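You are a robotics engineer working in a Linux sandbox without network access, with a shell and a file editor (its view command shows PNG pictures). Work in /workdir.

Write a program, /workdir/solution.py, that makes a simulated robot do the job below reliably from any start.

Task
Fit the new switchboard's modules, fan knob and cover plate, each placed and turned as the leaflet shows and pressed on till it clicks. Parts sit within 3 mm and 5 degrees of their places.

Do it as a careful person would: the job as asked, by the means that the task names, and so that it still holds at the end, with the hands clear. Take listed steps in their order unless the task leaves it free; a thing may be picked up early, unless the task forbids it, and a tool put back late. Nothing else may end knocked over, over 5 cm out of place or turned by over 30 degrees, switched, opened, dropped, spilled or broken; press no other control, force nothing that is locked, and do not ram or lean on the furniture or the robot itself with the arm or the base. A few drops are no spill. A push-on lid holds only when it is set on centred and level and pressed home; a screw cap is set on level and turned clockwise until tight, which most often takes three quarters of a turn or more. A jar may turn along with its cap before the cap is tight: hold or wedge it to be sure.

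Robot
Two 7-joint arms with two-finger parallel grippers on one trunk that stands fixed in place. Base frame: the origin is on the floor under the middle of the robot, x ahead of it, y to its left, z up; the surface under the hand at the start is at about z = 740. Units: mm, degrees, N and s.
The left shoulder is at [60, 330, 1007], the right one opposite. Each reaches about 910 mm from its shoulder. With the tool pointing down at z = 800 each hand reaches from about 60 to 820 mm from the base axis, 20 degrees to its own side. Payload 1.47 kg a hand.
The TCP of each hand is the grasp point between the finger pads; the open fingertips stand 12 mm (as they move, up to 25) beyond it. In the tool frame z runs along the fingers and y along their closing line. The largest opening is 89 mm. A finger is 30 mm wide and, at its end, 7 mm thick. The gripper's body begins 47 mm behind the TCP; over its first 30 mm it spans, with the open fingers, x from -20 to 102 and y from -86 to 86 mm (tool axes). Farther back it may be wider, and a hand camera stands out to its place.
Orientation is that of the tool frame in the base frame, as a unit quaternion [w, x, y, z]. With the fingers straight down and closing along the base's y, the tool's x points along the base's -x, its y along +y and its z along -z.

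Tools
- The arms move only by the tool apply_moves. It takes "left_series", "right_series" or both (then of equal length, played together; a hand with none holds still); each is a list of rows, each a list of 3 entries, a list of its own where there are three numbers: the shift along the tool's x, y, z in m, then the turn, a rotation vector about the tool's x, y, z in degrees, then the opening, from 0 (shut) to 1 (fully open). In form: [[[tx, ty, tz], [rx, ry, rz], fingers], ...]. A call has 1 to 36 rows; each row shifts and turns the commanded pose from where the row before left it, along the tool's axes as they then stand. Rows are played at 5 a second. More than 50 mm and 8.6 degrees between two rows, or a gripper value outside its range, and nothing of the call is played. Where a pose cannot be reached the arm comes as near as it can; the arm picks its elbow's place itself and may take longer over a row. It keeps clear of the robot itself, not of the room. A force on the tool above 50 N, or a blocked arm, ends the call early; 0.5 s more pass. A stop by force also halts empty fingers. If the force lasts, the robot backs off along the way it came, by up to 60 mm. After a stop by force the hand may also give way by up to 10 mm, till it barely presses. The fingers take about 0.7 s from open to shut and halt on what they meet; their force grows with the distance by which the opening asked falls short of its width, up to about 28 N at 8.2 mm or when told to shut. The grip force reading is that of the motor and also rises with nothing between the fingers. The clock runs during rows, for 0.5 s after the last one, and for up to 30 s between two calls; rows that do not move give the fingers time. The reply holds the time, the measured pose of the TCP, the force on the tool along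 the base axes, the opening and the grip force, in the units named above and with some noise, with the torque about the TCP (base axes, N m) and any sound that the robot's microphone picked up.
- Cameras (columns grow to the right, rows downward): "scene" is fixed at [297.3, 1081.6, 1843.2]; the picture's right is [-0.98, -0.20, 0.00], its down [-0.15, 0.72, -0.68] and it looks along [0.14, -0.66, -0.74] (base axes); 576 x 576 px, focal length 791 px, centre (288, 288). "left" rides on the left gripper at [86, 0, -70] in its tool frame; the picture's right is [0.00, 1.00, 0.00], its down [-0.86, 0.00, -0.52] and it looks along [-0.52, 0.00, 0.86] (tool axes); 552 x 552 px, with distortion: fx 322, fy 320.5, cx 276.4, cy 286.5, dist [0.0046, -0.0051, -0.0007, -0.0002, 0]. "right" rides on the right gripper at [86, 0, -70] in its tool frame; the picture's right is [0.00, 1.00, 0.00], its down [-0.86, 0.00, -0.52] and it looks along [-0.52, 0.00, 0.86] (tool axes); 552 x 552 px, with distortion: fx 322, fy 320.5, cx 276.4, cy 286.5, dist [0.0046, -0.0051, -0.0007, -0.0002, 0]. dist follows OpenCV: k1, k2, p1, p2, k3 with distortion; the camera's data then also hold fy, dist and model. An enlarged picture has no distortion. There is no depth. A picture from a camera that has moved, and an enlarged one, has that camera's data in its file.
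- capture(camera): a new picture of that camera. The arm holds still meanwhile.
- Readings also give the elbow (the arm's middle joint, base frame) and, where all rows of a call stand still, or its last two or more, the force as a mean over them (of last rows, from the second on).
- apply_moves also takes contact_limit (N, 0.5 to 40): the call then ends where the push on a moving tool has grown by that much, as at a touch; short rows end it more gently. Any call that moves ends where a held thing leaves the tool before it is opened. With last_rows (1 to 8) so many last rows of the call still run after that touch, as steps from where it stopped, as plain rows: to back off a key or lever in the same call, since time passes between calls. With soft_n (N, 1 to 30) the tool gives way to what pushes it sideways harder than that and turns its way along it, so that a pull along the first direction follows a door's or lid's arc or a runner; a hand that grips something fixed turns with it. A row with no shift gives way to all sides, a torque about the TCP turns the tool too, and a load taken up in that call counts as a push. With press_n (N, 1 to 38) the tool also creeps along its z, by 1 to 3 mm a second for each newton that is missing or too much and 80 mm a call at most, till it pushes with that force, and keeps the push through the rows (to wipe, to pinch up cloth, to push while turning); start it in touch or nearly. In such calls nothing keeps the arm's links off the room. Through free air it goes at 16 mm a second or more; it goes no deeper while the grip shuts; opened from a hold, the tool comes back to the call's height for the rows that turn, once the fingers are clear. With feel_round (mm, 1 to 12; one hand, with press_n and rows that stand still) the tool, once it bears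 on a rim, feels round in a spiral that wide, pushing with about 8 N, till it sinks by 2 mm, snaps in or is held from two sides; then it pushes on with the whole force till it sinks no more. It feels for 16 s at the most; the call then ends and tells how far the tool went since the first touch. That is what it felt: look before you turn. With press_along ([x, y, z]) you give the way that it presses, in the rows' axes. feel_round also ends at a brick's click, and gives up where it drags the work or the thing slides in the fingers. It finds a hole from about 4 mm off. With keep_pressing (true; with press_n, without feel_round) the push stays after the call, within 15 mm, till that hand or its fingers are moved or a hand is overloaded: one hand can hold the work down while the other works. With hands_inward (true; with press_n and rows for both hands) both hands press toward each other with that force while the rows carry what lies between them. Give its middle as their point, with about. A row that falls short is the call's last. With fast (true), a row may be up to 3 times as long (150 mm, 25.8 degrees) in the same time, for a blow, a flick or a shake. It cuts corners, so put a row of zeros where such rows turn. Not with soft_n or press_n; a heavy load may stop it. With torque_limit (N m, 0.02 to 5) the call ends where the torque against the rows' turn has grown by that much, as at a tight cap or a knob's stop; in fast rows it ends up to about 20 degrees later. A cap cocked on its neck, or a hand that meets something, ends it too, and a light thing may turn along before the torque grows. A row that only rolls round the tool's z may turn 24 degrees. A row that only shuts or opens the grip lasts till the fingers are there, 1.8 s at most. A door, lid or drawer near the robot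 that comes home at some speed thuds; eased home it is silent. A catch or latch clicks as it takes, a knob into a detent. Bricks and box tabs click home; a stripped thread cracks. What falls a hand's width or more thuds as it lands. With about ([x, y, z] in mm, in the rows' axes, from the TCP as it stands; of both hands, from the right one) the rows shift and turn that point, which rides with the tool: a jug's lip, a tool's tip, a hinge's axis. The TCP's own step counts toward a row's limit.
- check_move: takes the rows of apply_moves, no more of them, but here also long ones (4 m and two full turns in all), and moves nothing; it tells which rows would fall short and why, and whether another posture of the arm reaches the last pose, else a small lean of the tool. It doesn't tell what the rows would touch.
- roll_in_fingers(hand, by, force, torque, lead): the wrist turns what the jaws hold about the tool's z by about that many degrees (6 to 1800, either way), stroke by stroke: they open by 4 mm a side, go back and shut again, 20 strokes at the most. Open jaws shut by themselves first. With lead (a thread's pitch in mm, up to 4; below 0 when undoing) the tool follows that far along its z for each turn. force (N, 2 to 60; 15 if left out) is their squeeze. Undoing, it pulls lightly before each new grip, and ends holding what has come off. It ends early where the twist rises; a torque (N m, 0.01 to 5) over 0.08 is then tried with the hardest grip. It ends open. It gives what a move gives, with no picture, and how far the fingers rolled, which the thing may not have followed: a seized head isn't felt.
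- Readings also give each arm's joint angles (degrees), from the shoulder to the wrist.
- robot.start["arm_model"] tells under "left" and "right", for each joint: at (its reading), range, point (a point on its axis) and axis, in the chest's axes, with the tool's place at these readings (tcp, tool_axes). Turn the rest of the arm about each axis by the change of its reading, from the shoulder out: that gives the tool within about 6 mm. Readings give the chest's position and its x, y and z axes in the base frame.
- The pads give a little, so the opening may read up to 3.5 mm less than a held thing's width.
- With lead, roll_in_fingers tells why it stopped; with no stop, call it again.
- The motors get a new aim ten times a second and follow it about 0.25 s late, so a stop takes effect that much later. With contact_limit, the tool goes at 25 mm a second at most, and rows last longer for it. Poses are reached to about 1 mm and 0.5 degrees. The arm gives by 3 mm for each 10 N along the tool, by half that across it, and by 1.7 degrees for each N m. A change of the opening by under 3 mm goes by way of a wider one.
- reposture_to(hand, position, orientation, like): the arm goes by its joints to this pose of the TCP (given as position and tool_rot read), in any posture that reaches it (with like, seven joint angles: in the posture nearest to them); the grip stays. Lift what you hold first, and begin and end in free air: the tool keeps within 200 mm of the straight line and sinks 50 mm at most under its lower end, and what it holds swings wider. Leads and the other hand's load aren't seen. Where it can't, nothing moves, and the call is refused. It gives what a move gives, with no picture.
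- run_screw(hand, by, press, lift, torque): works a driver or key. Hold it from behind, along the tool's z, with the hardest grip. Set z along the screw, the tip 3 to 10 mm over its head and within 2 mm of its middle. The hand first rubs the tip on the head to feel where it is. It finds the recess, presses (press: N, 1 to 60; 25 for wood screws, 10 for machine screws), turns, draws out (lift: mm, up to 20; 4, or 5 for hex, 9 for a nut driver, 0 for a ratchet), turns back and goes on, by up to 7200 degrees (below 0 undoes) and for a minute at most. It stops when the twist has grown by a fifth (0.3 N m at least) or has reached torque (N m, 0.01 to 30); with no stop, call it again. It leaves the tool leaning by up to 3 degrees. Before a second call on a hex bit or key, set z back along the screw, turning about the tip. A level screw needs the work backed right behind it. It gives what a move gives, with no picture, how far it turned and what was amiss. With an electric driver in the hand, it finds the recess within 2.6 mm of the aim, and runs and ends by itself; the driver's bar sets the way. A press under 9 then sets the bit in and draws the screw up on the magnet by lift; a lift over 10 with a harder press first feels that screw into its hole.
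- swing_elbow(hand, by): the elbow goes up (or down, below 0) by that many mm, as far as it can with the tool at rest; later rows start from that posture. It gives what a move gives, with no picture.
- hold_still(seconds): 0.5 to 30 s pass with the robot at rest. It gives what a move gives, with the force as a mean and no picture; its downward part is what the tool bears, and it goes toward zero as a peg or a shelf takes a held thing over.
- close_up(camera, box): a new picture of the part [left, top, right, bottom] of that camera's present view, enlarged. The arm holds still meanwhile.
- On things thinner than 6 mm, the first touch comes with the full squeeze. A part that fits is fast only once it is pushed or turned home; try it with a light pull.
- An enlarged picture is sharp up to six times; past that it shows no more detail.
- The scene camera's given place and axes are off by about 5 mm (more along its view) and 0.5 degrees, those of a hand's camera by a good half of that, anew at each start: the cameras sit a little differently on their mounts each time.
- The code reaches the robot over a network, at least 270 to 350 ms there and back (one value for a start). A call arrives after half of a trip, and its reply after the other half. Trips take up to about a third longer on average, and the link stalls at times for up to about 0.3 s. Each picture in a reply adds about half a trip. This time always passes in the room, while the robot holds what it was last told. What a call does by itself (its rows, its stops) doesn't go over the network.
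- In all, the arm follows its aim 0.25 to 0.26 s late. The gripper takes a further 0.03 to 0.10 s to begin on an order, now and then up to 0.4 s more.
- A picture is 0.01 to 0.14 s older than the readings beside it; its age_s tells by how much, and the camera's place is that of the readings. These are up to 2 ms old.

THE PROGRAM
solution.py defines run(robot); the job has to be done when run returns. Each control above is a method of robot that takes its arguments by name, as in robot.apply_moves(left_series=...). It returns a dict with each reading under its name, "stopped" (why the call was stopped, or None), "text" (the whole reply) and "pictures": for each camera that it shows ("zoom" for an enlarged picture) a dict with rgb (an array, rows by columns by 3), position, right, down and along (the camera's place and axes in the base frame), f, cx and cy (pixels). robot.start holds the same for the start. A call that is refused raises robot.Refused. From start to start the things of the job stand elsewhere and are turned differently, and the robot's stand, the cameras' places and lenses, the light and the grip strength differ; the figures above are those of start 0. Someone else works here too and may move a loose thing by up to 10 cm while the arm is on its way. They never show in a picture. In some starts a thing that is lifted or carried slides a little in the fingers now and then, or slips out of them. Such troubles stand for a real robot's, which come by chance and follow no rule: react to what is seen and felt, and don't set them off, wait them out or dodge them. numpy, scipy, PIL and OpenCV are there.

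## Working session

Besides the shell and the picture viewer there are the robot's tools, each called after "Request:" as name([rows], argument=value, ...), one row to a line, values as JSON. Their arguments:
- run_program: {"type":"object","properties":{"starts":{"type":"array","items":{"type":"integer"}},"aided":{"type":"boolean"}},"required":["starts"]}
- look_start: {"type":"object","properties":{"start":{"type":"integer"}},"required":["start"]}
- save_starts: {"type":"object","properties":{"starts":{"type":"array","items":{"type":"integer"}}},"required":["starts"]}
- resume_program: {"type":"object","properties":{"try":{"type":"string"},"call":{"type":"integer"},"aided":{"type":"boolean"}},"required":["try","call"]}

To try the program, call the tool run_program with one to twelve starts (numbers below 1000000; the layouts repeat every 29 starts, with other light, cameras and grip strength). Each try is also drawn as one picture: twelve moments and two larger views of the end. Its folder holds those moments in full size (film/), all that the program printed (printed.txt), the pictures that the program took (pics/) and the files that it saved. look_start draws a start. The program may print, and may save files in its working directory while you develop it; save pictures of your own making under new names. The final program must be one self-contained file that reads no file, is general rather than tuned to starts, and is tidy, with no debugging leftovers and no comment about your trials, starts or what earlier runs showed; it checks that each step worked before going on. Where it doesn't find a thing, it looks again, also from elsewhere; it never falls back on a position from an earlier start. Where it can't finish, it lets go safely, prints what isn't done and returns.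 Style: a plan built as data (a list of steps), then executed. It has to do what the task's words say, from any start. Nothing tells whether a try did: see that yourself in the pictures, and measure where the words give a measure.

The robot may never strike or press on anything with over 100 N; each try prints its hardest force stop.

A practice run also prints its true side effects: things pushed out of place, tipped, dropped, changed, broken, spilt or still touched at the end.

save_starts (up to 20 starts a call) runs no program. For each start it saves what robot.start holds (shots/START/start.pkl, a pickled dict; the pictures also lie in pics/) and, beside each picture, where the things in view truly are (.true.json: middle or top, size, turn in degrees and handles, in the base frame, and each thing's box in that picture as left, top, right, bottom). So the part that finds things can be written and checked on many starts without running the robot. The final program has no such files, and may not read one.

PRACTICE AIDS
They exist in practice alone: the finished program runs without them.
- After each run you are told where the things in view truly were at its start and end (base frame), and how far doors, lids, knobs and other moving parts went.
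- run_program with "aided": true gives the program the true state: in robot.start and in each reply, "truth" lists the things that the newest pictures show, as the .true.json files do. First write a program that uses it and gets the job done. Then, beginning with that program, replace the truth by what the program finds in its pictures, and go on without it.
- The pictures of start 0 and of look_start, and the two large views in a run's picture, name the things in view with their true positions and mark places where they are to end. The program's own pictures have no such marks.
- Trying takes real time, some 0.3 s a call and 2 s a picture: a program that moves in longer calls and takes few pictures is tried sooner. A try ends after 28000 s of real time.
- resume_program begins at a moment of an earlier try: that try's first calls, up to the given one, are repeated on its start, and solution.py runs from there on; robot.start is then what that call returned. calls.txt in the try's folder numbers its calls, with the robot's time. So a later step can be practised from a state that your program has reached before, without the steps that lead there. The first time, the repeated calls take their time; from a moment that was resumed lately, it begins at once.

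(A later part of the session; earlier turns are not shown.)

```bash
cd /workdir && ls && cat tmp/x8.py && wc -l src/*.py solution.py
```

```text
base.py
build.py
dev.py
dump.py
exp.py
fit.py
hooks.py
lg
mont.py
mv.py
pics
py
runs
shots
solution.py
src
start0
stitch.py
sub.py
tmp
util.py
# the belief about the box is displaced as if somebody had moved it
import random
_B=dict(rnd=None,done=set())
_si=Job.set_into
def set_into(j,step,seat):
    if _B['rnd'] is None:
        _B['rnd']=random.Random(int(j.bench.box[0,3]*1000)); _B['steps']={_B['rnd'].randrange(0,4),_B['rnd'].randrange(4,11),11}
    r=_B['rnd']; n=len(j.bench.done)
    if n in _B['steps'] and n not in _B['done']:
        _B['done'].add(n); a=r.choice([0,180,r.uniform(0,360),r.uniform(0,360)])+r.uniform(-8,8); d=r.choice([22.5,45,r.uniform(10,90),r.uniform(10,90)])
        in_box=inverse(j.bench.box)@seat; j.bench.box=j.bench.box@pose(heading_vector(a)*d,r.uniform(-2,2)); seat=j.bench.box@in_box
        _log('BOXSHIFT',(heading_vector(a)*d).round())
    return _si(j,step,seat)
Job.set_into=set_into
    85 src/a_head.py
   140 src/b_shapes.py
   277 src/c_vision.py
   200 src/d_hand.py
   141 src/e_bench.py
   214 src/f_finding.py
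   189 src/g_planning.py
   499 src/h_job.py
  1839 solution.py
  3584 total
```

```bash
cd /workdir && cat src/a_head.py src/b_shapes.py src/d_hand.py
```

```text
"""Fits the switchboard's modules, fan knob and cover plate as the leaflet shows.

The hand cameras are calibrated on the box, and every thing is found by matching its shape to the
pictures. Each part is gripped by its face, set into the mouth of its place, let go, and only then
pressed home with the fingertips: a part that clicks while it is gripped can lever others out.
Lengths are in mm and angles in degrees; a pose is a 4 x 4 matrix in the base frame.
"""
import contextlib
import copy
import functools
import itertools
import math
import re
from collections import Counter
from dataclasses import dataclass

import cv2
import numpy as np
from scipy.ndimage import map_coordinates
from scipy.optimize import least_squares
from scipy.spatial import ConvexHull
from scipy.spatial.transform import Rotation


class Trouble(Exception):
    """A step did not go as planned, but can be tried again."""


class Failure(Exception):
    """The job cannot be finished."""


# ---------------------------------------------------------------- poses

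def pose(position=(0, 0, 0), yaw=0.0, pitch=0.0, roll=0.0):
    (cy, sy), (cp, sp), (cr, sr) = [(math.cos(angle), math.sin(angle)) for angle in map(math.radians, (yaw, pitch, roll))]
    return np.array([[cy * cp, cy * sp * sr - sy * cr, cy * sp * cr + sy * sr, position[0]],
                     [sy * cp, sy * sp * sr + cy * cr, sy * sp * cr - cy * sr, position[1]],
                     [-sp, cp * sr, cp * cr, position[2]],
                     [0, 0, 0, 1]])


def nudge(change):
    """The pose of a shift (first three numbers) and a rotation vector (last three)."""
    matrix = np.eye(4)
    matrix[:3, :3] = Rotation.from_rotvec(np.array(change[3:], float), degrees=True).as_matrix()
    matrix[:3, 3] = change[:3]
    return matrix


def inverse(matrix):
    return np.linalg.inv(matrix)


def carry(matrix, points):
    return np.asarray(points, float) @ matrix[:3, :3].T + matrix[:3, 3]


def yaw_of(matrix):
    return math.degrees(math.atan2(matrix[1, 0], matrix[0, 0]))


def wrap(angle):
    return (angle + 180) % 360 - 180


def heading_vector(angle):
    return np.array([math.cos(math.radians(angle)), math.sin(math.radians(angle)), 0.0])


def apart(a, b):
    """Distance and angle between two poses."""
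    turn = Rotation.from_matrix(a[:3, :3].T @ b[:3, :3]).magnitude()
    return float(np.linalg.norm(a[:3, 3] - b[:3, 3])), math.degrees(turn)


def halfway(a, b):
    change = inverse(a) @ b
    return a @ nudge(np.r_[change[:3, 3], Rotation.from_matrix(change[:3, :3]).as_rotvec(degrees=True)] / 2)


def span(limit, step):
    return np.arange(-round(limit / step), round(limit / step) + 1) * step


# ---------------------------------------------------------------- shapes
# A shape is a list of convex solids from the bottom up. Its y axis points to the board's TOP.

class Solid:
    def __init__(self, outline, low, high, paint, slope=0.0):
        self.paint = paint
        self.flat = high - low < 0.2
        self.corners = np.array([(x, y, z) for x, y in outline for z in (low, high + slope * y)], float)
        self.planes = np.unique(ConvexHull(self.corners).equations.round(6), axis=0)

    def moved(self, matrix):
        other = Solid.__new__(Solid)
        normals = self.planes[:, :3] @ matrix[:3, :3].T
        other.paint, other.flat, other.corners = self.paint, self.flat, carry(matrix, self.corners)
        other.planes = np.column_stack([normals, self.planes[:, 3] - normals @ matrix[:3, 3]])
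        return other

    def distances(self, points):
        """How far outside the points are (never more than they truly are)."""
        return (self.planes[:, :3] @ points.T + self.planes[:, 3:]).max(axis=0)


def block(width, length, low, high, paint=None, x=0.0, y=0.0, slope=0.0):
    outline = [(x + i * width / 2, y + j * length / 2) for i, j in ((-1, -1), (1, -1), (1, 1), (-1, 1))]
    return Solid(outline, low, high, paint, slope)


def disc(diameter, low, high, paint, x=0.0, y=0.0):
    outline = [(x, y) + heading_vector(a)[:2] * diameter / 2 for a in range(0, 360, 15)]
    return Solid(outline, low, high, paint)


def placed(shape, matrix):
    return [solid.moved(matrix) for solid in shape]


def corners_of(shape):
    return np.concatenate([solid.corners for solid in shape])


PITCH, ROW, BODY, FACE, BOX_HEIGHT, TRAY_FLOOR, TRAY_RIM = 22.5, 34.5, 20.0, 28.9, 54.0, 4.0, 11.5
FIRM, GENTLE = (7, 12, 15, 18), (3, 4, 5, 7)   # a hard push on the knob levers the regulator out


@dataclass(frozen=True)
class Kind:
    shape: list          # as it is seen
    bulk: list           # as it stands in the way
    widths: tuple        # between the fingers, when they close along its x or its y
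    waist: float         # the height at which they hold it
    top: float           # the height at which they press it
    let_go: tuple        # the least and the most that it may be above its seat when they let go
    presses: tuple       # the forces with which it is pressed, one after the other, till it clicks
    turns: tuple = (0,)  # yaws at which it looks and fits the same


def module(units, paint, details, top=FACE, turns=(0,)):
    width = units * PITCH - 0.65
    shape = [block(width - 3.5, 38.8, 0, BODY + 0.3, "dark"), block(width, 44.55, BODY + 0.3, FACE, paint)] + details
    return Kind(shape, [solid for solid in shape if not solid.flat], (width, 44.55), 25.0, top, (10, 14), FIRM, turns)


def cover_frame(low, high):
    return ([block(44, 147, low, high, "gold", x=x) for x in (-90.5, 90.5)]
            + [block(225, length, low, high, "gold", y=y) for y, length in ((-65.5, 16), (0, 23), (65.5, 16))])


def dots(paint, *spots):
    return [disc(size, FACE, FACE + 0.1, paint, x, y) for x, y, size in spots]


def paddle(paint, dash):
    return [block(18.1, 39.6, FACE, 30.8, paint, slope=-0.057), block(8.9, 2.9, 32.3, 32.4, dash, y=-14.65)]


KNOB = [disc(26.2, 0, 13.5, "grey"), disc(24, 13.5, 14.9, "grey")]
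KINDS = {
    "rocker": module(1, "light", paddle("light", "dark"), 31.5),
    "power": module(1, "light", paddle("red", "light"), 31.5),
    "indicator": module(1, "light", [block(14.85, 29.8, FACE, 30.9, "orange")], 31.5, (0, 180)),
    "charger": module(1, "dark", [block(6.7, 14.7, FACE, FACE + 0.1, "light"),
                                  block(4.4, 12.45, FACE + 0.1, FACE + 0.2, "blue")], turns=(0, 180)),
    "blank": module(1, "light", [], turns=(0, 180)),
    "socket": module(2, "light", dots("dark", (0, 10.75, 7.5), (-8.5, -1, 4.7), (8.5, -1, 4.7),
                                      (-9.5, -11.55, 5.9), (9.5, -11.55, 5.9))),
    "regulator": module(2, "light", dots("red", (0, 17.9, 3.9)) + dots("dark", (12.65, -12.65, 2.3), (0, -17.9, 2.9))
                        + [disc(5.9, FACE, 38.3, "grey")]),
    "knob": Kind(KNOB + [block(2.05, 9.7, 14.9, 15, "light", y=7.35)], KNOB, (26.2, 26.2), 11.0, 15.0, (5, 8), GENTLE),
    "cover": Kind(cover_frame(7.3, 7.8), cover_frame(0, 8), (None, 23.0), 7.0, 8.0, (5, 16), FIRM, (0, 180)),
}
PARTS = [kind for kind in KINDS if kind != "cover"]


def leaflet_part(depth, paint):
    """The leaflet, which leans back from its lower edge, as far as this depth."""
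    return Solid([(-210, 0), (210, 0), (210, depth), (-210, depth)], 0, 3, paint, slope=1.72)


LEAFLET = leaflet_part(155, "light")
BOX_BASE = block(290, 200, -BOX_HEIGHT, -38, "wood")
BOX_ARROW = block(44, 30, -38, -37, y=86)
BOX_HOUSING = block(222.3, 144.5, -38, -0.2, "light")


@dataclass(frozen=True)
class Step:
    """A part and its place: x and y from the middle of the box's top, z of the part's underside."""
    kind: str
    place: tuple


def slot(kind, row, first, units=1):
    return Step(kind, ((first + units / 2 - 3) * PITCH, row * ROW, -BODY))


PLAN = [
    slot("rocker", 1, 0), slot("rocker", 1, 1), slot("rocker", 1, 2), slot("rocker", 1, 3),
    slot("regulator", 1, 4, 2),
    slot("socket", -1, 1, 2), slot("indicator", -1, 0),
    slot("power", -1, 3),
    slot("blank", -1, 5), slot("charger", -1, 4),
    Step("knob", (2 * PITCH, ROW, FACE - BODY)),
    Step("cover", (0.0, 0.0, 0.0)),
]


def standing_out(step):
    """What shows of a fitted part, in the box's frame."""
    shape = KINDS[step.kind].shape
    return placed(shape[1:] if step.place[2] < 0 else shape, pose(step.place))


def box_shape(done):
    """The box with the parts of these steps in it."""
    holes = [block(KINDS[step.kind].widths[0] - 1.95, 40.85, -0.1, 0, "dark", *step.place[:2])
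             for step in PLAN if step.place[2] < 0 and step not in done]
    parts = sorted((solid for step in done for solid in standing_out(step)), key=lambda s: s.corners[:, 2].min())
    return [BOX_HOUSING, block(218.2, 140.1, -0.2, -0.1, "grey")] + holes + parts


# ---------------------------------------------------------------- a hand
# An aim is (x, y, z, heading, lean): the camera's side of the hand faces the heading, and the fingers
# lean toward it about their closing line.

FULL_OPENING, ARM_LENGTH, WRIST_BACK, WRIST_ASIDE = 88.7, 648.8, 247.0, 76.0
PALM = block(64, 124, -70, -46)
EASY_POSTURE = [0, -30, 0, 135, 0, 60, 0]


def tool_pose(aim):
    return pose(aim[:3], aim[3], -aim[4], 180)


def raised(aim, by):
    return np.array(aim, float) + (0, 0, by, 0, 0)


def fingertip(gap):
    """How far the fingertips stand beyond the TCP; they swing on links 55 mm long."""
    return math.sqrt(55 ** 2 - (35.5 - (FULL_OPENING - gap) / 2) ** 2) - 29.85


def finger_solids(gap):
    tip = fingertip(gap)
    return [block(31, thickness, tip - start - 30, tip - start, "dark", y=side * (gap + thickness) / 2)
            for side in (-1, 1) for start, thickness in ((0, 8), (22, 18), (50, 42))]


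def between(start, end, step, turn):
    """The aims on the straight way from start to end, without start."""
    change = np.asarray(end, float) - start
    count = max(1, math.ceil(np.linalg.norm(change[:3]) / step), math.ceil(np.linalg.norm(change[3:]) / turn))
    return [start + change * (n + 1) / count for n in range(count)]


class Hand:
    def __init__(self, robot, side, heard):
        """heard counts the sounds."""
        self.robot, self.side, self.heard, self.reply = robot, side, heard, robot.start
        model = robot.start["arm_model"][side]
        self.shoulder = np.add(model["point"][0], robot.start["chest position"])
        self.opening = min(self.gap, FULL_OPENING)
        self.mount, self.tint, self.camera_shifts = np.zeros(6), None, []
        self.commanded, self.parked = self.measured, False
        wound = -model["at"][6] * np.dot(model["axis"][6], np.array(model["tool_axes"])[2])
        self.aim = self.aim_of(self.commanded, self.bearing(self.commanded[:3, 3]) + wound)

    @property
    def gap(self):
        return self.reply[self.side + "_finger_gap"]

    @property
    def measured(self):
        w, x, y, z = self.reply[self.side + "_tool_rot"]
        matrix = pose(self.reply[self.side + "_position"])
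        matrix[:3, :3] = Rotation.from_quat([x, y, z, w]).as_matrix()
        return matrix

    @property
    def strain(self):
        """How far the joints that roll stand from where the arm moves most freely."""
        return abs(np.subtract(self.reply[self.side + "_joint angles"], EASY_POSTURE)[[0, 2, 4]]).max()

    @staticmethod
    def aim_of(matrix, near_heading):
        heading = math.degrees(math.atan2(matrix[0, 1], -matrix[1, 1]))
        lean = math.degrees(math.atan2(matrix[2, 0], -matrix[2, 2]))
        return np.r_[matrix[:3, 3], near_heading + wrap(heading - near_heading), lean]

    def bearing(self, point):
        return math.degrees(math.atan2(point[1] - self.shoulder[1], point[0] - self.shoulder[0]))

    def twist(self, aim):
        """How far the wrist is turned from the middle of its range."""
        return wrap(aim[3] - self.bearing(carry(tool_pose(aim), (0, 0, -WRIST_BACK))))

    def unwound(self, aim):
        """The same aim, with its heading counted the way that the wrist can turn."""
        aim = np.array(aim, float)
        aim[3] = self.bearing(carry(tool_pose(aim), (0, 0, -WRIST_BACK))) + self.twist(aim)
        return aim

    def spare_reach(self, aim):
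        x, y, z = carry(inverse(tool_pose(aim)), self.shoulder)
        return ARM_LENGTH - math.hypot(z + WRIST_BACK, math.hypot(x, y) - WRIST_ASIDE)

    def comfortable(self, aim, spare):
        """Is the aim well within the arm's reach, not too close in, and away from the wrist's stop?"""
        wrist = carry(tool_pose(aim), (0, 0, -WRIST_BACK))
        return self.spare_reach(aim) > spare and wrist[0] > 230 and abs(self.twist(aim)) < 150

    def rows(self, aims, sharpest=8.5):
        """What a row cannot turn is left for the next one."""
        rows, last = [], self.commanded
        for aim in aims:
            change = inverse(last) @ tool_pose(aim)
            turn = Rotation.from_matrix(change[:3, :3]).as_rotvec(degrees=True)
            turn *= sharpest / max(np.linalg.norm(turn), sharpest)
            last = last @ nudge(np.r_[change[:3, 3], turn])
            rows.append([(change[:3, 3] / 1000).tolist(), turn.tolist(), float(self.opening / FULL_OPENING)])
        return rows

    def can_follow(self, waypoints):
        """Asks the robot whether the arm gets through these aims."""
        aims = []
        for waypoint in waypoints:
            aims += between(aims[-1] if aims else self.aim, waypoint, 1000, 45)
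        try:
            reply = self.listen(self.robot.check_move(**{self.side + "_series": self.rows(aims[:36], sharpest=180)}))
        except self.robot.Refused:
            return False
        return "would fall short" not in reply["text"]

    def listen(self, reply):
        self.heard.update(re.findall("snap|pop", " ".join(re.findall("^heard.*", reply["text"], re.MULTILINE))))
        return reply

    def play(self, rows, **options):
        self.reply = self.listen(self.robot.apply_moves(**{self.side + "_series": rows}, **options))

    def move(self, *waypoints, step=44.0, touch=None):
        """Goes through the aims; with touch, only until it pushes with that force. True if it got there."""
        aims = []
        for waypoint in waypoints:
            aims += between(aims[-1] if aims else self.aim, waypoint, step, 6.8)
        for first in range(0, len(aims), 36):
            some = aims[first:first + 36]
            self.play(self.rows(some), **({"contact_limit": touch} if touch else {}))
            off, turned = apart(tool_pose(some[-1]), self.measured)
            if self.reply["stopped"] or off > 10 or turned > 3:
                self.take_stock()
                return False
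            # Rows are relative, so their errors add up: the next move makes up for half of what is missed.
            self.aim, self.commanded = some[-1], halfway(tool_pose(some[-1]), self.measured)
        return True

    def feel_round(self, width, force):
        """Bears down on what the fingertips touch, and rubs it round till it sinks."""
        down = self.commanded[:3, :3].T @ (0, 0, -1)
        self.play(self.rows([self.aim] * 3), press_n=force, press_along=down.tolist(), feel_round=width)
        self.take_stock()

    def settle(self):
        """Makes up for what the hand has missed its aim by, sideways."""
        for _ in range(2):
            if np.linalg.norm(self.measured[:2, 3] - self.aim[:2]) > 1.1:
                self.move(self.aim)

    def take_stock(self):
        """The hand's aim is where it stands."""
        self.commanded = self.measured
        self.aim = self.unwound(self.aim_of(self.commanded, 0))

    def unwind(self):
        with contextlib.suppress(self.robot.Refused):
            self.reply = self.listen(self.robot.reposture_to(
                hand=self.side, position=self.reply[self.side + "_position"],
                orientation=self.reply[self.side + "_tool_rot"], like=EASY_POSTURE))
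            self.take_stock()

    def holds(self, width):
        return -4.5 < self.gap - width < 2

    def open_to(self, opening):
        self.opening = min(opening, FULL_OPENING)
        self.play([[[0, 0, 0], [0, 0, 0], float(self.opening / FULL_OPENING)]])

    def picture(self, data):
        camera = pose(data["position"])
        camera[:3, :3] = Rotation.from_matrix(np.column_stack([data["right"], data["down"], data["along"]])).as_matrix()
        hand_pose = camera @ inverse(CAMERA_ON_TOOL)
        # The camera's place is finer than the TCP's reading, but is given with an offset of its own.
        if len(self.camera_shifts) < 6:
            self.camera_shifts.append(hand_pose[:3, 3] - self.measured[:3, 3])
        hand_pose[:3, 3] -= np.mean(self.camera_shifts, axis=0)
        tint = white_in(data["rgb"]) if self.tint is None else self.tint
        return Picture(data, hand_pose, self.mount, tint, placed(finger_solids(self.gap) + [PALM], hand_pose))

    def look(self):
        return self.picture(self.listen(self.robot.capture(camera=self.side))["pictures"][self.side])

    def view_from(self, matrix):
        """The camera's pose, with the tool at this pose."""
        return matrix @ CAMERA_ON_TOOL @ nudge(self.mount)

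    def pixel_of(self, point, matrix):
        x, y, z = carry(inverse(self.view_from(matrix)), point)
        lens, z = self.robot.start["pictures"][self.side], max(z, 5)
        return np.array([lens["cx"] + lens["f"] * x / z, lens["cy"] + lens["f"] * y / z]), lens["f"] / z

    def look_at(self, point, radius):
        """An enlarged picture of what lies within radius of a point."""
        size = self.robot.start["pictures"][self.side]["rgb"].shape[0]
        pixel, scale = self.pixel_of(point, self.measured)
        half = float(np.clip(radius * scale, size / 12, size / 2 - 1))
        u, v = np.clip(pixel, half, size - half).tolist()
        reply = self.listen(self.robot.close_up(camera=self.side, box=[u - half, v - half, u + half, v + half]))
        return self.picture(reply["pictures"]["zoom"])
```

Request:
run_program(starts=[316,321,326,336,300,303,305,309,311,313], aided=true)

```text
start 316: the program ran to its end; ended at 830 s after 368 calls; force stops 0; side effects: none; picture: runs/030_start316/film.png
truly, at the start (base frame, mm): grid box middle [665.0, -38.0, 767.0], turned 92.0 degrees; rocker module middle [790.0, -299.0, 756.0], turned -8.0 degrees; rocker module middle [427.0, -109.0, 756.0], turned 134.0 degrees; rocker module middle [437.0, -173.0, 756.0], turned 130.0 degrees; rocker module middle [628.0, -311.0, 760.0], turned -5.0 degrees; regulator module middle [699.0, -250.0, 764.0], turned -94.0 degrees; indicator module middle [520.0, -540.0, 756.0], turned 85.0 degrees; socket module middle [616.0, -421.0, 759.0], turned -160.0 degrees; power module middle [477.0, -20.0, 756.0], turned 8.0 degrees; charger module middle [510.0, -368.0, 759.0], turned -90.0 degrees; blank module middle [791.0, -425.0, 755.0],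 turned 106.0 degrees; fan knob middle [447.0, -320.0, 747.0], turned 36.0 degrees; cover plate middle [574.0, 252.0, 755.0], turned 173.0 degrees; module tray middle [615.0, -340.0, 745.0], turned -90.0 degrees
truly, at the end (base frame, mm): grid box middle [665.0, -38.0, 767.0], turned 92.0 degrees; rocker module middle [630.0, -28.0, 790.0], turned 92.0 degrees; rocker module middle [632.0, -73.0, 790.0], turned 92.0 degrees; rocker module middle [631.0, -51.0, 790.0], turned 92.0 degrees; rocker module middle [633.0, -96.0, 790.0], turned 91.0 degrees; regulator module middle [629.0, 6.0, 794.0], turned 92.0 degrees; indicator module middle [702.0, -93.0, 790.0], turned -88.0 degrees; socket module middle [700.0, -60.0, 789.0], turned 92.0 degrees; power module middle [699.0, -26.0, 790.0], turned 92.0 degrees; charger module middle [699.0, -3.0, 789.0], turned 92.0 degrees; blank module middle [698.0, 19.0, 789.0], turned 92.0 degrees; fan knob middle [629.0, 6.0, 811.0], turned 91.0 degrees; cover plate middle [665.0, -38.0, 798.0], turned -88.0 degrees; module tray middle [615.0, -340.0, 745.0], turned -90.0 degrees; cover tray middle [615.0, 302.0, 746.0], turned -85.0 degrees
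...............................................................................................................................................................................................................................................................................................................................................................................................................................................................................
.......................................................................................................................................................................................................................................................................................................................................................................................................................................................................................................................................................................................................................................................................................................................................................................................................................................................................................................................................................................................................................................
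.......................................................................................................................................................................................................................................................................................................................................................................................................................................................................................................................................................................................................................................................................................................................................................................................................................................................................................................................................................................................................................................
real 1529 s, cpu 214 s, 71 pictures

start 321: the program ran to its end; ended at 1229 s after 562 calls; force stops 0; side effects: none; picture: runs/030_start321/film.png
truly, at the start (base frame, mm): grid box middle [683.0, 54.0, 767.0], turned -89.0 degrees; rocker module middle [771.0, -259.0, 760.0], turned -155.0 degrees; rocker module middle [629.0, -429.0, 756.0], turned -176.0 degrees; rocker module middle [566.0, -197.0, 760.0], turned 33.0 degrees; rocker module middle [698.0, -141.0, 760.0], turned -19.0 degrees; regulator module middle [841.0, -260.0, 760.0], turned 133.0 degrees; indicator module middle [600.0, -338.0, 760.0], turned 65.0 degrees; socket module middle [723.0, -428.0, 755.0], turned -108.0 degrees; power module middle [527.0, -44.0, 756.0], turned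 81.0 degrees; charger module middle [822.0, -197.0, 755.0], turned 91.0 degrees; blank module middle [484.0, -239.0, 755.0], turned 67.0 degrees; fan knob middle [480.0, -111.0, 747.0], turned -93.0 degrees; cover plate middle [626.0, 370.0, 756.0], turned -168.0 degrees; cover tray middle [687.0, 392.0, 746.0], turned -89.0 degrees
truly, at the end (base frame, mm): grid box middle [684.0, 54.0, 767.0], turned -89.0 degrees; rocker module middle [718.0, 66.0, 790.0], turned -89.0 degrees; rocker module middle [718.0, 88.0, 790.0], turned -89.0 degrees; rocker module middle [719.0, 43.0, 790.0], turned -89.0 degrees; rocker module middle [717.0, 111.0, 790.0], turned -89.0 degrees; regulator module middle [719.0, 10.0, 794.0], turned -89.0 degrees; indicator module middle [648.0, 109.0, 790.0], turned -89.0 degrees; socket module middle [648.0, 75.0, 789.0], turned -88.0 degrees; power module middle [650.0, 42.0, 790.0], turned -88.0 degrees; charger module middle [650.0, 19.0, 789.0], turned 92.0 degrees; blank module middle [651.0, -3.0, 789.0], turned 91.0 degrees; fan knob middle [719.0, 10.0, 811.0], turned -90.0 degrees; cover plate middle [684.0, 54.0, 798.0], turned 91.0 degrees; cover tray middle [687.0, 392.0, 746.0], turned -89.0 degrees
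...............................................................................................................................................................................................................................................................................................................................................................................................................................................................................
.......................................................................................................................................................................................................................................................................................................................................................................................................................................................................................................................................................................................................................................................................................................................................................................................................................................................................................................................................................................................................................................
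.......................................................................................................................................................................................................................................................................................................................................................................................................................................................................................................................................................................................................................................................................................................................................................................................................................................................................................................................................................................................................................................
real 2162 s, cpu 300 s, 88 pictures

start 326: the program ran to its end; ended at 878 s after 413 calls; force stops 0; side effects: none; picture: runs/030_start326/film.png
truly, at the start (base frame, mm): grid box middle [679.0, 80.0, 767.0], turned -177.0 degrees; rocker module middle [541.0, -200.0, 756.0], turned 82.0 degrees; rocker module middle [792.0, -453.0, 756.0], turned 156.0 degrees; rocker module middle [691.0, -464.0, 756.0], turned -112.0 degrees; rocker module middle [715.0, -75.0, 756.0], turned -153.0 degrees; regulator module middle [705.0, -149.0, 764.0], turned 24.0 degrees; indicator module middle [700.0, -333.0, 760.0], turned 0.0 degrees; socket module middle [819.0, -339.0, 759.0], turned 17.0 degrees; power module middle [616.0, -214.0, 760.0], turned 34.0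 degrees; charger module middle [542.0, -128.0, 755.0], turned -34.0 degrees; blank module middle [795.0, -253.0, 759.0], turned 150.0 degrees; fan knob middle [579.0, -409.0, 747.0], turned 128.0 degrees; cover plate middle [697.0, 413.0, 756.0], turned 46.0 degrees
truly, at the end (base frame, mm): grid box middle [679.0, 80.0, 767.0], turned -177.0 degrees; rocker module middle [737.0, 48.0, 790.0], turned -177.0 degrees; rocker module middle [692.0, 46.0, 790.0], turned -177.0 degrees; rocker module middle [715.0, 48.0, 790.0], turned -177.0 degrees; rocker module middle [670.0, 45.0, 790.0], turned -177.0 degrees; regulator module middle [636.0, 43.0, 794.0], turned -177.0 degrees; indicator module middle [733.0, 118.0, 790.0], turned 3.0 degrees; socket module middle [700.0, 116.0, 789.0], turned -177.0 degrees; power module middle [666.0, 114.0, 790.0], turned -177.0 degrees; charger module middle [643.0, 113.0, 789.0], turned 3.0 degrees; blank module middle [621.0, 111.0, 789.0], turned -177.0 degrees; fan knob middle [636.0, 43.0, 811.0], turned -177.0 degrees; cover plate middle [679.0, 80.0, 798.0], turned -177.0 degrees; cover tray middle [686.0, 373.0, 746.0], turned -115.0 degrees
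...............................................................................................................................................................................................................................................................................................................................................................................................................................................................................
.......................................................................................................................................................................................................................................................................................................................................................................................................................................................................................................................................................................................................................................................................................................................................................................................................................................................................................................................................................................................................................................
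.......................................................................................................................................................................................................................................................................................................................................................................................................................................................................................................................................................................................................................................................................................................................................................................................................................................................................................................................................................................................................................................
real 1590 s, cpu 219 s, 73 pictures

start 336: the program ran to its end; ended at 846 s after 387 calls; force stops 0; side effects: none; picture: runs/030_start336/film.png
truly, at the start (base frame, mm): grid box middle [667.0, 65.0, 767.0], turned -96.0 degrees; rocker module middle [487.0, 111.0, 756.0], turned 61.0 degrees; rocker module middle [620.0, -277.0, 760.0], turned 75.0 degrees; rocker module middle [772.0, -432.0, 756.0], turned -178.0 degrees; rocker module middle [483.0, -222.0, 756.0], turned -12.0 degrees; regulator module middle [740.0, -214.0, 764.0], turned -116.0 degrees; indicator module middle [588.0, -461.0, 756.0], turned -159.0 degrees; socket module middle [776.0, -317.0, 759.0], turned -90.0 degrees; power module middle [673.0, -410.0, 756.0], turned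 29.0 degrees; charger module middle [642.0, -124.0, 759.0], turned 85.0 degrees; blank module middle [843.0, -417.0, 755.0], turned 149.0 degrees; fan knob middle [508.0, -315.0, 747.0], turned 95.0 degrees; cover plate middle [630.0, 451.0, 756.0], turned -72.0 degrees; cover tray middle [660.0, 388.0, 746.0], turned -90.0 degrees
truly, at the end (base frame, mm): grid box middle [667.0, 65.0, 767.0], turned -96.0 degrees; rocker module middle [708.0, 118.0, 790.0], turned -96.0 degrees; rocker module middle [701.0, 51.0, 790.0], turned -96.0 degrees; rocker module middle [703.0, 73.0, 790.0], turned -96.0 degrees; rocker module middle [706.0, 95.0, 790.0], turned -96.0 degrees; regulator module middle [697.0, 17.0, 794.0], turned -96.0 degrees; indicator module middle [639.0, 125.0, 790.0], turned -96.0 degrees; socket module middle [635.0, 91.0, 789.0], turned -96.0 degrees; power module middle [632.0, 58.0, 790.0], turned -96.0 degrees; charger module middle [630.0, 35.0, 789.0], turned 84.0 degrees; blank module middle [628.0, 13.0, 789.0], turned -96.0 degrees; fan knob middle [697.0, 17.0, 811.0], turned -96.0 degrees; cover plate middle [667.0, 65.0, 798.0], turned 84.0 degrees; cover tray middle [660.0, 388.0, 746.0], turned -90.0 degrees
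...............................................................................................................................................................................................................................................................................................................................................................................................................................................................................
.......................................................................................................................................................................................................................................................................................................................................................................................................................................................................................................................................................................................................................................................................................................................................................................................................................................................................................................................................................................................................................................
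.......................................................................................................................................................................................................................................................................................................................................................................................................................................................................................................................................................................................................................................................................................................................................................................................................................................................................................................................................................................................................................................
real 1559 s, cpu 208 s, 68 pictures

start 300: the program ran to its end; ended at 2312 s after 866 calls; force stops 0; side effects: none; picture: runs/030_start300/film.png
truly, at the start (base frame, mm): grid box middle [640.0, 106.0, 767.0], turned -90.0 degrees; rocker module middle [583.0, -381.0, 756.0], turned -25.0 degrees; rocker module middle [718.0, -221.0, 760.0], turned -170.0 degrees; rocker module middle [796.0, -274.0, 756.0], turned 68.0 degrees; rocker module middle [610.0, -281.0, 760.0], turned 72.0 degrees; regulator module middle [689.0, -91.0, 764.0], turned 72.0 degrees; indicator module middle [444.0, -241.0, 756.0], turned 78.0 degrees; socket module middle [652.0, -388.0, 755.0], turned 53.0 degrees; power module middle [483.0, 28.0, 756.0], turned 25.0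 degrees; charger module middle [537.0, -253.0, 759.0], turned 10.0 degrees; blank module middle [449.0, -177.0, 755.0], turned -14.0 degrees; fan knob middle [493.0, 162.0, 747.0], turned 55.0 degrees; cover plate middle [602.0, 444.0, 756.0], turned 7.0 degrees; module tray middle [615.0, -190.0, 745.0], turned -90.0 degrees; cover tray middle [643.0, 436.0, 746.0], turned -101.0 degrees
truly, at the end (base frame, mm): grid box middle [640.0, 106.0, 767.0], turned -90.0 degrees; rocker module middle [675.0, 95.0, 790.0], turned -90.0 degrees; rocker module middle [675.0, 163.0, 790.0], turned -90.0 degrees; rocker module middle [675.0, 118.0, 790.0], turned -90.0 degrees; rocker module middle [675.0, 140.0, 790.0], turned -90.0 degrees; regulator module middle [675.0, 61.0, 794.0], turned -90.0 degrees; indicator module middle [606.0, 163.0, 790.0], turned 90.0 degrees; socket module middle [606.0, 129.0, 789.0], turned -91.0 degrees; power module middle [606.0, 95.0, 790.0], turned -90.0 degrees; charger module middle [606.0, 73.0, 789.0], turned 90.0 degrees; blank module middle [606.0, 50.0, 789.0], turned -90.0 degrees; fan knob middle [436.0, 334.0, 753.0], turned 0.0 degrees; cover plate middle [602.0, 444.0, 756.0], turned 7.0 degrees; cover tray middle [643.0, 436.0, 746.0], turned -101.0 degrees
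.............................................................................................................................................................................................................................................................................................................................................................................................................................................................................
.......................................................................................................................................................................................................................................................................................................................................................................................................................................................................................................................................................................................................................................................................................................................................................................................................................................................................................................................................................................................................................................
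.......................................................................................................................................................................................................................................................................................................................................................................................................................................................................................................................................................................................................................................................................................................................................................................................................................................................................................................................................................................................................................................
real 4132 s, cpu 1159 s, 158 pictures

start 303: the program ran to its end; ended at 1118 s after 525 calls; force stops 0; side effects: none; picture: runs/030_start303/film.png
truly, at the start (base frame, mm): grid box middle [693.0, 14.0, 767.0], turned -88.0 degrees; rocker module middle [509.0, -124.0, 756.0], turned -117.0 degrees; rocker module middle [613.0, -478.0, 756.0], turned 19.0 degrees; rocker module middle [483.0, -285.0, 756.0], turned 53.0 degrees; rocker module middle [724.0, -379.0, 760.0], turned 36.0 degrees; regulator module middle [688.0, -210.0, 764.0], turned -82.0 degrees; indicator module middle [835.0, -340.0, 756.0], turned 112.0 degrees; socket module middle [595.0, -318.0, 759.0], turned 154.0 degrees; power module middle [528.0, -28.0, 756.0], turned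 20.0 degrees; charger module middle [733.0, -317.0, 759.0], turned 0.0 degrees; blank module middle [500.0, -438.0, 755.0], turned -146.0 degrees; fan knob middle [842.0, -254.0, 747.0], turned 45.0 degrees; cover plate middle [597.0, 356.0, 756.0], turned -173.0 degrees
truly, at the end (base frame, mm): grid box middle [693.0, 14.0, 767.0], turned -88.0 degrees; rocker module middle [725.0, 72.0, 790.0], turned -88.0 degrees; rocker module middle [726.0, 49.0, 790.0], turned -88.0 degrees; rocker module middle [727.0, 27.0, 790.0], turned -88.0 degrees; rocker module middle [728.0, 4.0, 790.0], turned -88.0 degrees; regulator module middle [729.0, -29.0, 794.0], turned -88.0 degrees; indicator module middle [657.0, 69.0, 790.0], turned 92.0 degrees; socket module middle [657.0, 36.0, 789.0], turned -88.0 degrees; power module middle [659.0, 2.0, 790.0], turned -88.0 degrees; charger module middle [660.0, -21.0, 789.0], turned 92.0 degrees; blank module middle [661.0, -43.0, 789.0], turned -88.0 degrees; fan knob middle [729.0, -29.0, 811.0], turned -87.0 degrees; cover plate middle [693.0, 14.0, 798.0], turned 92.0 degrees; cover tray middle [625.0, 328.0, 746.0], turned -91.0 degrees; module tray middle [665.0, -290.0, 745.0], turned -90.0 degrees
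...............................................................................................................................................................................................................................................................................................................................................................................................................................................................................
.......................................................................................................................................................................................................................................................................................................................................................................................................................................................................................................................................................................................................................................................................................................................................................................................................................................................................................................................................................................................................................................
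.......................................................................................................................................................................................................................................................................................................................................................................................................................................................................................................................................................................................................................................................................................................................................................................................................................................................................................................................................................................................................................................
real 1979 s, cpu 263 s, 85 pictures

start 305: the program ran to its end; ended at 954 s after 449 calls; force stops 0; side effects: none; picture: runs/030_start305/film.png
truly, at the start (base frame, mm): grid box middle [690.0, 71.0, 767.0], turned -88.0 degrees; rocker module middle [486.0, -179.0, 756.0], turned -53.0 degrees; rocker module middle [508.0, -443.0, 756.0], turned 13.0 degrees; rocker module middle [526.0, -6.0, 756.0], turned 44.0 degrees; rocker module middle [608.0, -435.0, 756.0], turned -58.0 degrees; regulator module middle [837.0, -229.0, 760.0], turned -122.0 degrees; indicator module middle [772.0, -253.0, 760.0], turned -11.0 degrees; socket module middle [486.0, -315.0, 755.0], turned -60.0 degrees; power module middle [698.0, -148.0, 760.0], turned 31.0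 degrees; charger module middle [695.0, -308.0, 759.0], turned 56.0 degrees; blank module middle [745.0, -438.0, 755.0], turned -159.0 degrees; fan knob middle [861.0, -400.0, 747.0], turned -70.0 degrees; cover plate middle [588.0, 432.0, 756.0], turned 38.0 degrees; cover tray middle [637.0, 400.0, 746.0], turned -82.0 degrees
truly, at the end (base frame, mm): grid box middle [691.0, 71.0, 767.0], turned -88.0 degrees; rocker module middle [724.0, 128.0, 790.0], turned -88.0 degrees; rocker module middle [725.0, 83.0, 790.0], turned -88.0 degrees; rocker module middle [724.0, 105.0, 790.0], turned -88.0 degrees; rocker module middle [725.0, 60.0, 790.0], turned -88.0 degrees; regulator module middle [726.0, 27.0, 794.0], turned -88.0 degrees; indicator module middle [655.0, 126.0, 790.0], turned 92.0 degrees; socket module middle [655.0, 92.0, 789.0], turned -88.0 degrees; power module middle [657.0, 58.0, 790.0], turned -88.0 degrees; charger module middle [658.0, 36.0, 789.0], turned 92.0 degrees; blank module middle [658.0, 13.0, 789.0], turned -88.0 degrees; fan knob middle [726.0, 27.0, 811.0], turned -88.0 degrees; cover plate middle [691.0, 71.0, 798.0], turned -88.0 degrees; cover tray middle [637.0, 400.0, 746.0], turned -82.0 degrees
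...............................................................................................................................................................................................................................................................................................................................................................................................................................................................................
.......................................................................................................................................................................................................................................................................................................................................................................................................................................................................................................................................................................................................................................................................................................................................................................................................................................................................................................................................................................................................................................
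.......................................................................................................................................................................................................................................................................................................................................................................................................................................................................................................................................................................................................................................................................................................................................................................................................................................................................................................................................................................................................................................
real 1648 s, cpu 218 s, 74 pictures

start 309: the program ran to its end; ended at 803 s after 365 calls; force stops 0; side effects: none; picture: runs/030_start309/film.png
truly, at the start (base frame, mm): grid box middle [673.0, 16.0, 767.0], turned -90.0 degrees; rocker module middle [821.0, -148.0, 756.0], turned -152.0 degrees; rocker module middle [687.0, -383.0, 760.0], turned -141.0 degrees; rocker module middle [483.0, -207.0, 756.0], turned -139.0 degrees; rocker module middle [816.0, -54.0, 756.0], turned -31.0 degrees; regulator module middle [759.0, -240.0, 764.0], turned -59.0 degrees; indicator module middle [581.0, -526.0, 756.0], turned 140.0 degrees; socket module middle [720.0, -499.0, 755.0], turned -20.0 degrees; power module middle [654.0, -210.0, 760.0], turned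 129.0 degrees; charger module middle [513.0, -25.0, 755.0], turned -142.0 degrees; blank module middle [481.0, -448.0, 755.0], turned -18.0 degrees; fan knob middle [520.0, -102.0, 747.0], turned 63.0 degrees; cover plate middle [652.0, 307.0, 756.0], turned 174.0 degrees; module tray middle [665.0, -290.0, 745.0], turned -90.0 degrees; cover tray middle [665.0, 341.0, 746.0], turned -79.0 degrees
truly, at the end (base frame, mm): grid box middle [673.0, 16.0, 767.0], turned -90.0 degrees; rocker module middle [707.0, 27.0, 790.0], turned -90.0 degrees; rocker module middle [708.0, 50.0, 790.0], turned -90.0 degrees; rocker module middle [708.0, 72.0, 790.0], turned -90.0 degrees; rocker module middle [708.0, 5.0, 790.0], turned -90.0 degrees; regulator module middle [707.0, -29.0, 794.0], turned -90.0 degrees; indicator module middle [639.0, 72.0, 790.0], turned -90.0 degrees; socket module middle [639.0, 38.0, 789.0], turned -90.0 degrees; power module middle [639.0, 5.0, 790.0], turned -90.0 degrees; charger module middle [639.0, -18.0, 789.0], turned -90.0 degrees; blank module middle [639.0, -40.0, 789.0], turned 89.0 degrees; fan knob middle [707.0, -29.0, 811.0], turned -91.0 degrees; cover plate middle [673.0, 16.0, 798.0], turned 90.0 degrees; cover tray middle [665.0, 341.0, 746.0], turned -79.0 degrees; module tray middle [665.0, -290.0, 745.0], turned -90.0 degrees
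truly, parts that move: pink mailer right inner wall turns from 90 (shut) to 0 (open) degrees: 0 at the start, 0 to 0 on the way, 0 at the end
...............................................................................................................................................................................................................................................................................................................................................................................................................................................................................
.......................................................................................................................................................................................................................................................................................................................................................................................................................................................................................................................................................................................................................................................................................................................................................................................................................................................................................................................................................................................................................................
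.......................................................................................................................................................................................................................................................................................................................................................................................................................................................................................................................................................................................................................................................................................................................................................................................................................................................................................................................................................................................................................................
real 1472 s, cpu 204 s, 67 pictures

start 311: the program ran to its end; ended at 903 s after 403 calls; force stops 0; side effects: none; picture: runs/030_start311/film.png
truly, at the start (base frame, mm): grid box middle [693.0, 12.0, 767.0], turned -90.0 degrees; rocker module middle [472.0, 23.0, 756.0], turned -155.0 degrees; rocker module middle [643.0, -449.0, 756.0], turned 53.0 degrees; rocker module middle [484.0, -142.0, 756.0], turned 29.0 degrees; rocker module middle [703.0, -289.0, 760.0], turned -69.0 degrees; regulator module middle [552.0, -478.0, 760.0], turned -15.0 degrees; indicator module middle [469.0, -239.0, 756.0], turned -156.0 degrees; socket module middle [845.0, -251.0, 755.0], turned 123.0 degrees; power module middle [607.0, -327.0, 760.0], turned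 104.0 degrees; charger module middle [600.0, -233.0, 759.0], turned -21.0 degrees; blank module middle [552.0, -311.0, 759.0], turned 162.0 degrees; fan knob middle [781.0, -354.0, 751.0], turned 106.0 degrees; cover plate middle [647.0, 393.0, 756.0], turned 177.0 degrees; module tray middle [665.0, -290.0, 745.0], turned -90.0 degrees
truly, at the end (base frame, mm): grid box middle [693.0, 12.0, 767.0], turned -90.0 degrees; rocker module middle [728.0, 68.0, 790.0], turned -90.0 degrees; rocker module middle [728.0, 0.0, 790.0], turned -91.0 degrees; rocker module middle [728.0, 45.0, 790.0], turned -91.0 degrees; rocker module middle [728.0, 23.0, 790.0], turned -90.0 degrees; regulator module middle [727.0, -34.0, 794.0], turned -90.0 degrees; indicator module middle [659.0, 68.0, 790.0], turned 90.0 degrees; socket module middle [659.0, 34.0, 789.0], turned -90.0 degrees; power module middle [659.0, 1.0, 790.0], turned -90.0 degrees; charger module middle [659.0, -22.0, 789.0], turned 90.0 degrees; blank module middle [659.0, -44.0, 789.0], turned -90.0 degrees; fan knob middle [727.0, -34.0, 811.0], turned -91.0 degrees; cover plate middle [693.0, 12.0, 798.0], turned 90.0 degrees; cover tray middle [636.0, 365.0, 746.0], turned -77.0 degrees; module tray middle [665.0, -290.0, 745.0], turned -90.0 degrees
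...............................................................................................................................................................................................................................................................................................................................................................................................................................................................................
.......................................................................................................................................................................................................................................................................................................................................................................................................................................................................................................................................................................................................................................................................................................................................................................................................................................................................................................................................................................................................................................
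.......................................................................................................................................................................................................................................................................................................................................................................................................................................................................................................................................................................................................................................................................................................................................................................................................................................................................................................................................................................................................................................
real 1589 s, cpu 218 s, 72 pictures

start 313: the program ran to its end; ended at 866 s after 419 calls; force stops 0; side effects: none; picture: runs/030_start313/film.png
truly, at the start (base frame, mm): grid box middle [510.0, 126.0, 767.0], turned 9.0 degrees; rocker module middle [496.0, -89.0, 760.0], turned -91.0 degrees; rocker module middle [384.0, -63.0, 756.0], turned -37.0 degrees; rocker module middle [740.0, -129.0, 756.0], turned 20.0 degrees; rocker module middle [600.0, -358.0, 756.0], turned -179.0 degrees; regulator module middle [669.0, -50.0, 764.0], turned -94.0 degrees; indicator module middle [565.0, -120.0, 760.0], turned -172.0 degrees; socket module middle [563.0, -196.0, 759.0], turned 168.0 degrees; power module middle [522.0, -354.0, 756.0], turned 75.0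 degrees; charger module middle [444.0, -310.0, 755.0], turned -2.0 degrees; blank module middle [385.0, -234.0, 755.0], turned 55.0 degrees; fan knob middle [640.0, -131.0, 751.0], turned 45.0 degrees; cover plate middle [556.0, 576.0, 756.0], turned -53.0 degrees; module tray middle [585.0, -140.0, 745.0], turned -90.0 degrees
truly, at the end (base frame, mm): grid box middle [510.0, 126.0, 767.0], turned 9.0 degrees; rocker module middle [472.0, 155.0, 790.0], turned 9.0 degrees; rocker module middle [450.0, 151.0, 790.0], turned 9.0 degrees; rocker module middle [516.0, 163.0, 790.0], turned 9.0 degrees; rocker module middle [494.0, 159.0, 790.0], turned 9.0 degrees; regulator module middle [550.0, 168.0, 794.0], turned 9.0 degrees; indicator module middle [460.0, 84.0, 790.0], turned -172.0 degrees; socket module middle [494.0, 89.0, 789.0], turned 9.0 degrees; power module middle [527.0, 95.0, 790.0], turned 9.0 degrees; charger module middle [549.0, 98.0, 789.0], turned 9.0 degrees; blank module middle [571.0, 101.0, 789.0], turned 9.0 degrees; fan knob middle [550.0, 168.0, 811.0], turned 9.0 degrees; cover plate middle [510.0, 126.0, 798.0], turned -171.0 degrees; cover tray middle [570.0, 517.0, 746.0], turned -69.0 degrees
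...............................................................................................................................................................................................................................................................................................................................................................................................................................................................................
.......................................................................................................................................................................................................................................................................................................................................................................................................................................................................................................................................................................................................................................................................................................................................................................................................................................................................................................................................................................................................................................
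.......................................................................................................................................................................................................................................................................................................................................................................................................................................................................................................................................................................................................................................................................................................................................................................................................................................................................................................................................................................................................................................
real 1632 s, cpu 238 s, 76 pictures
```

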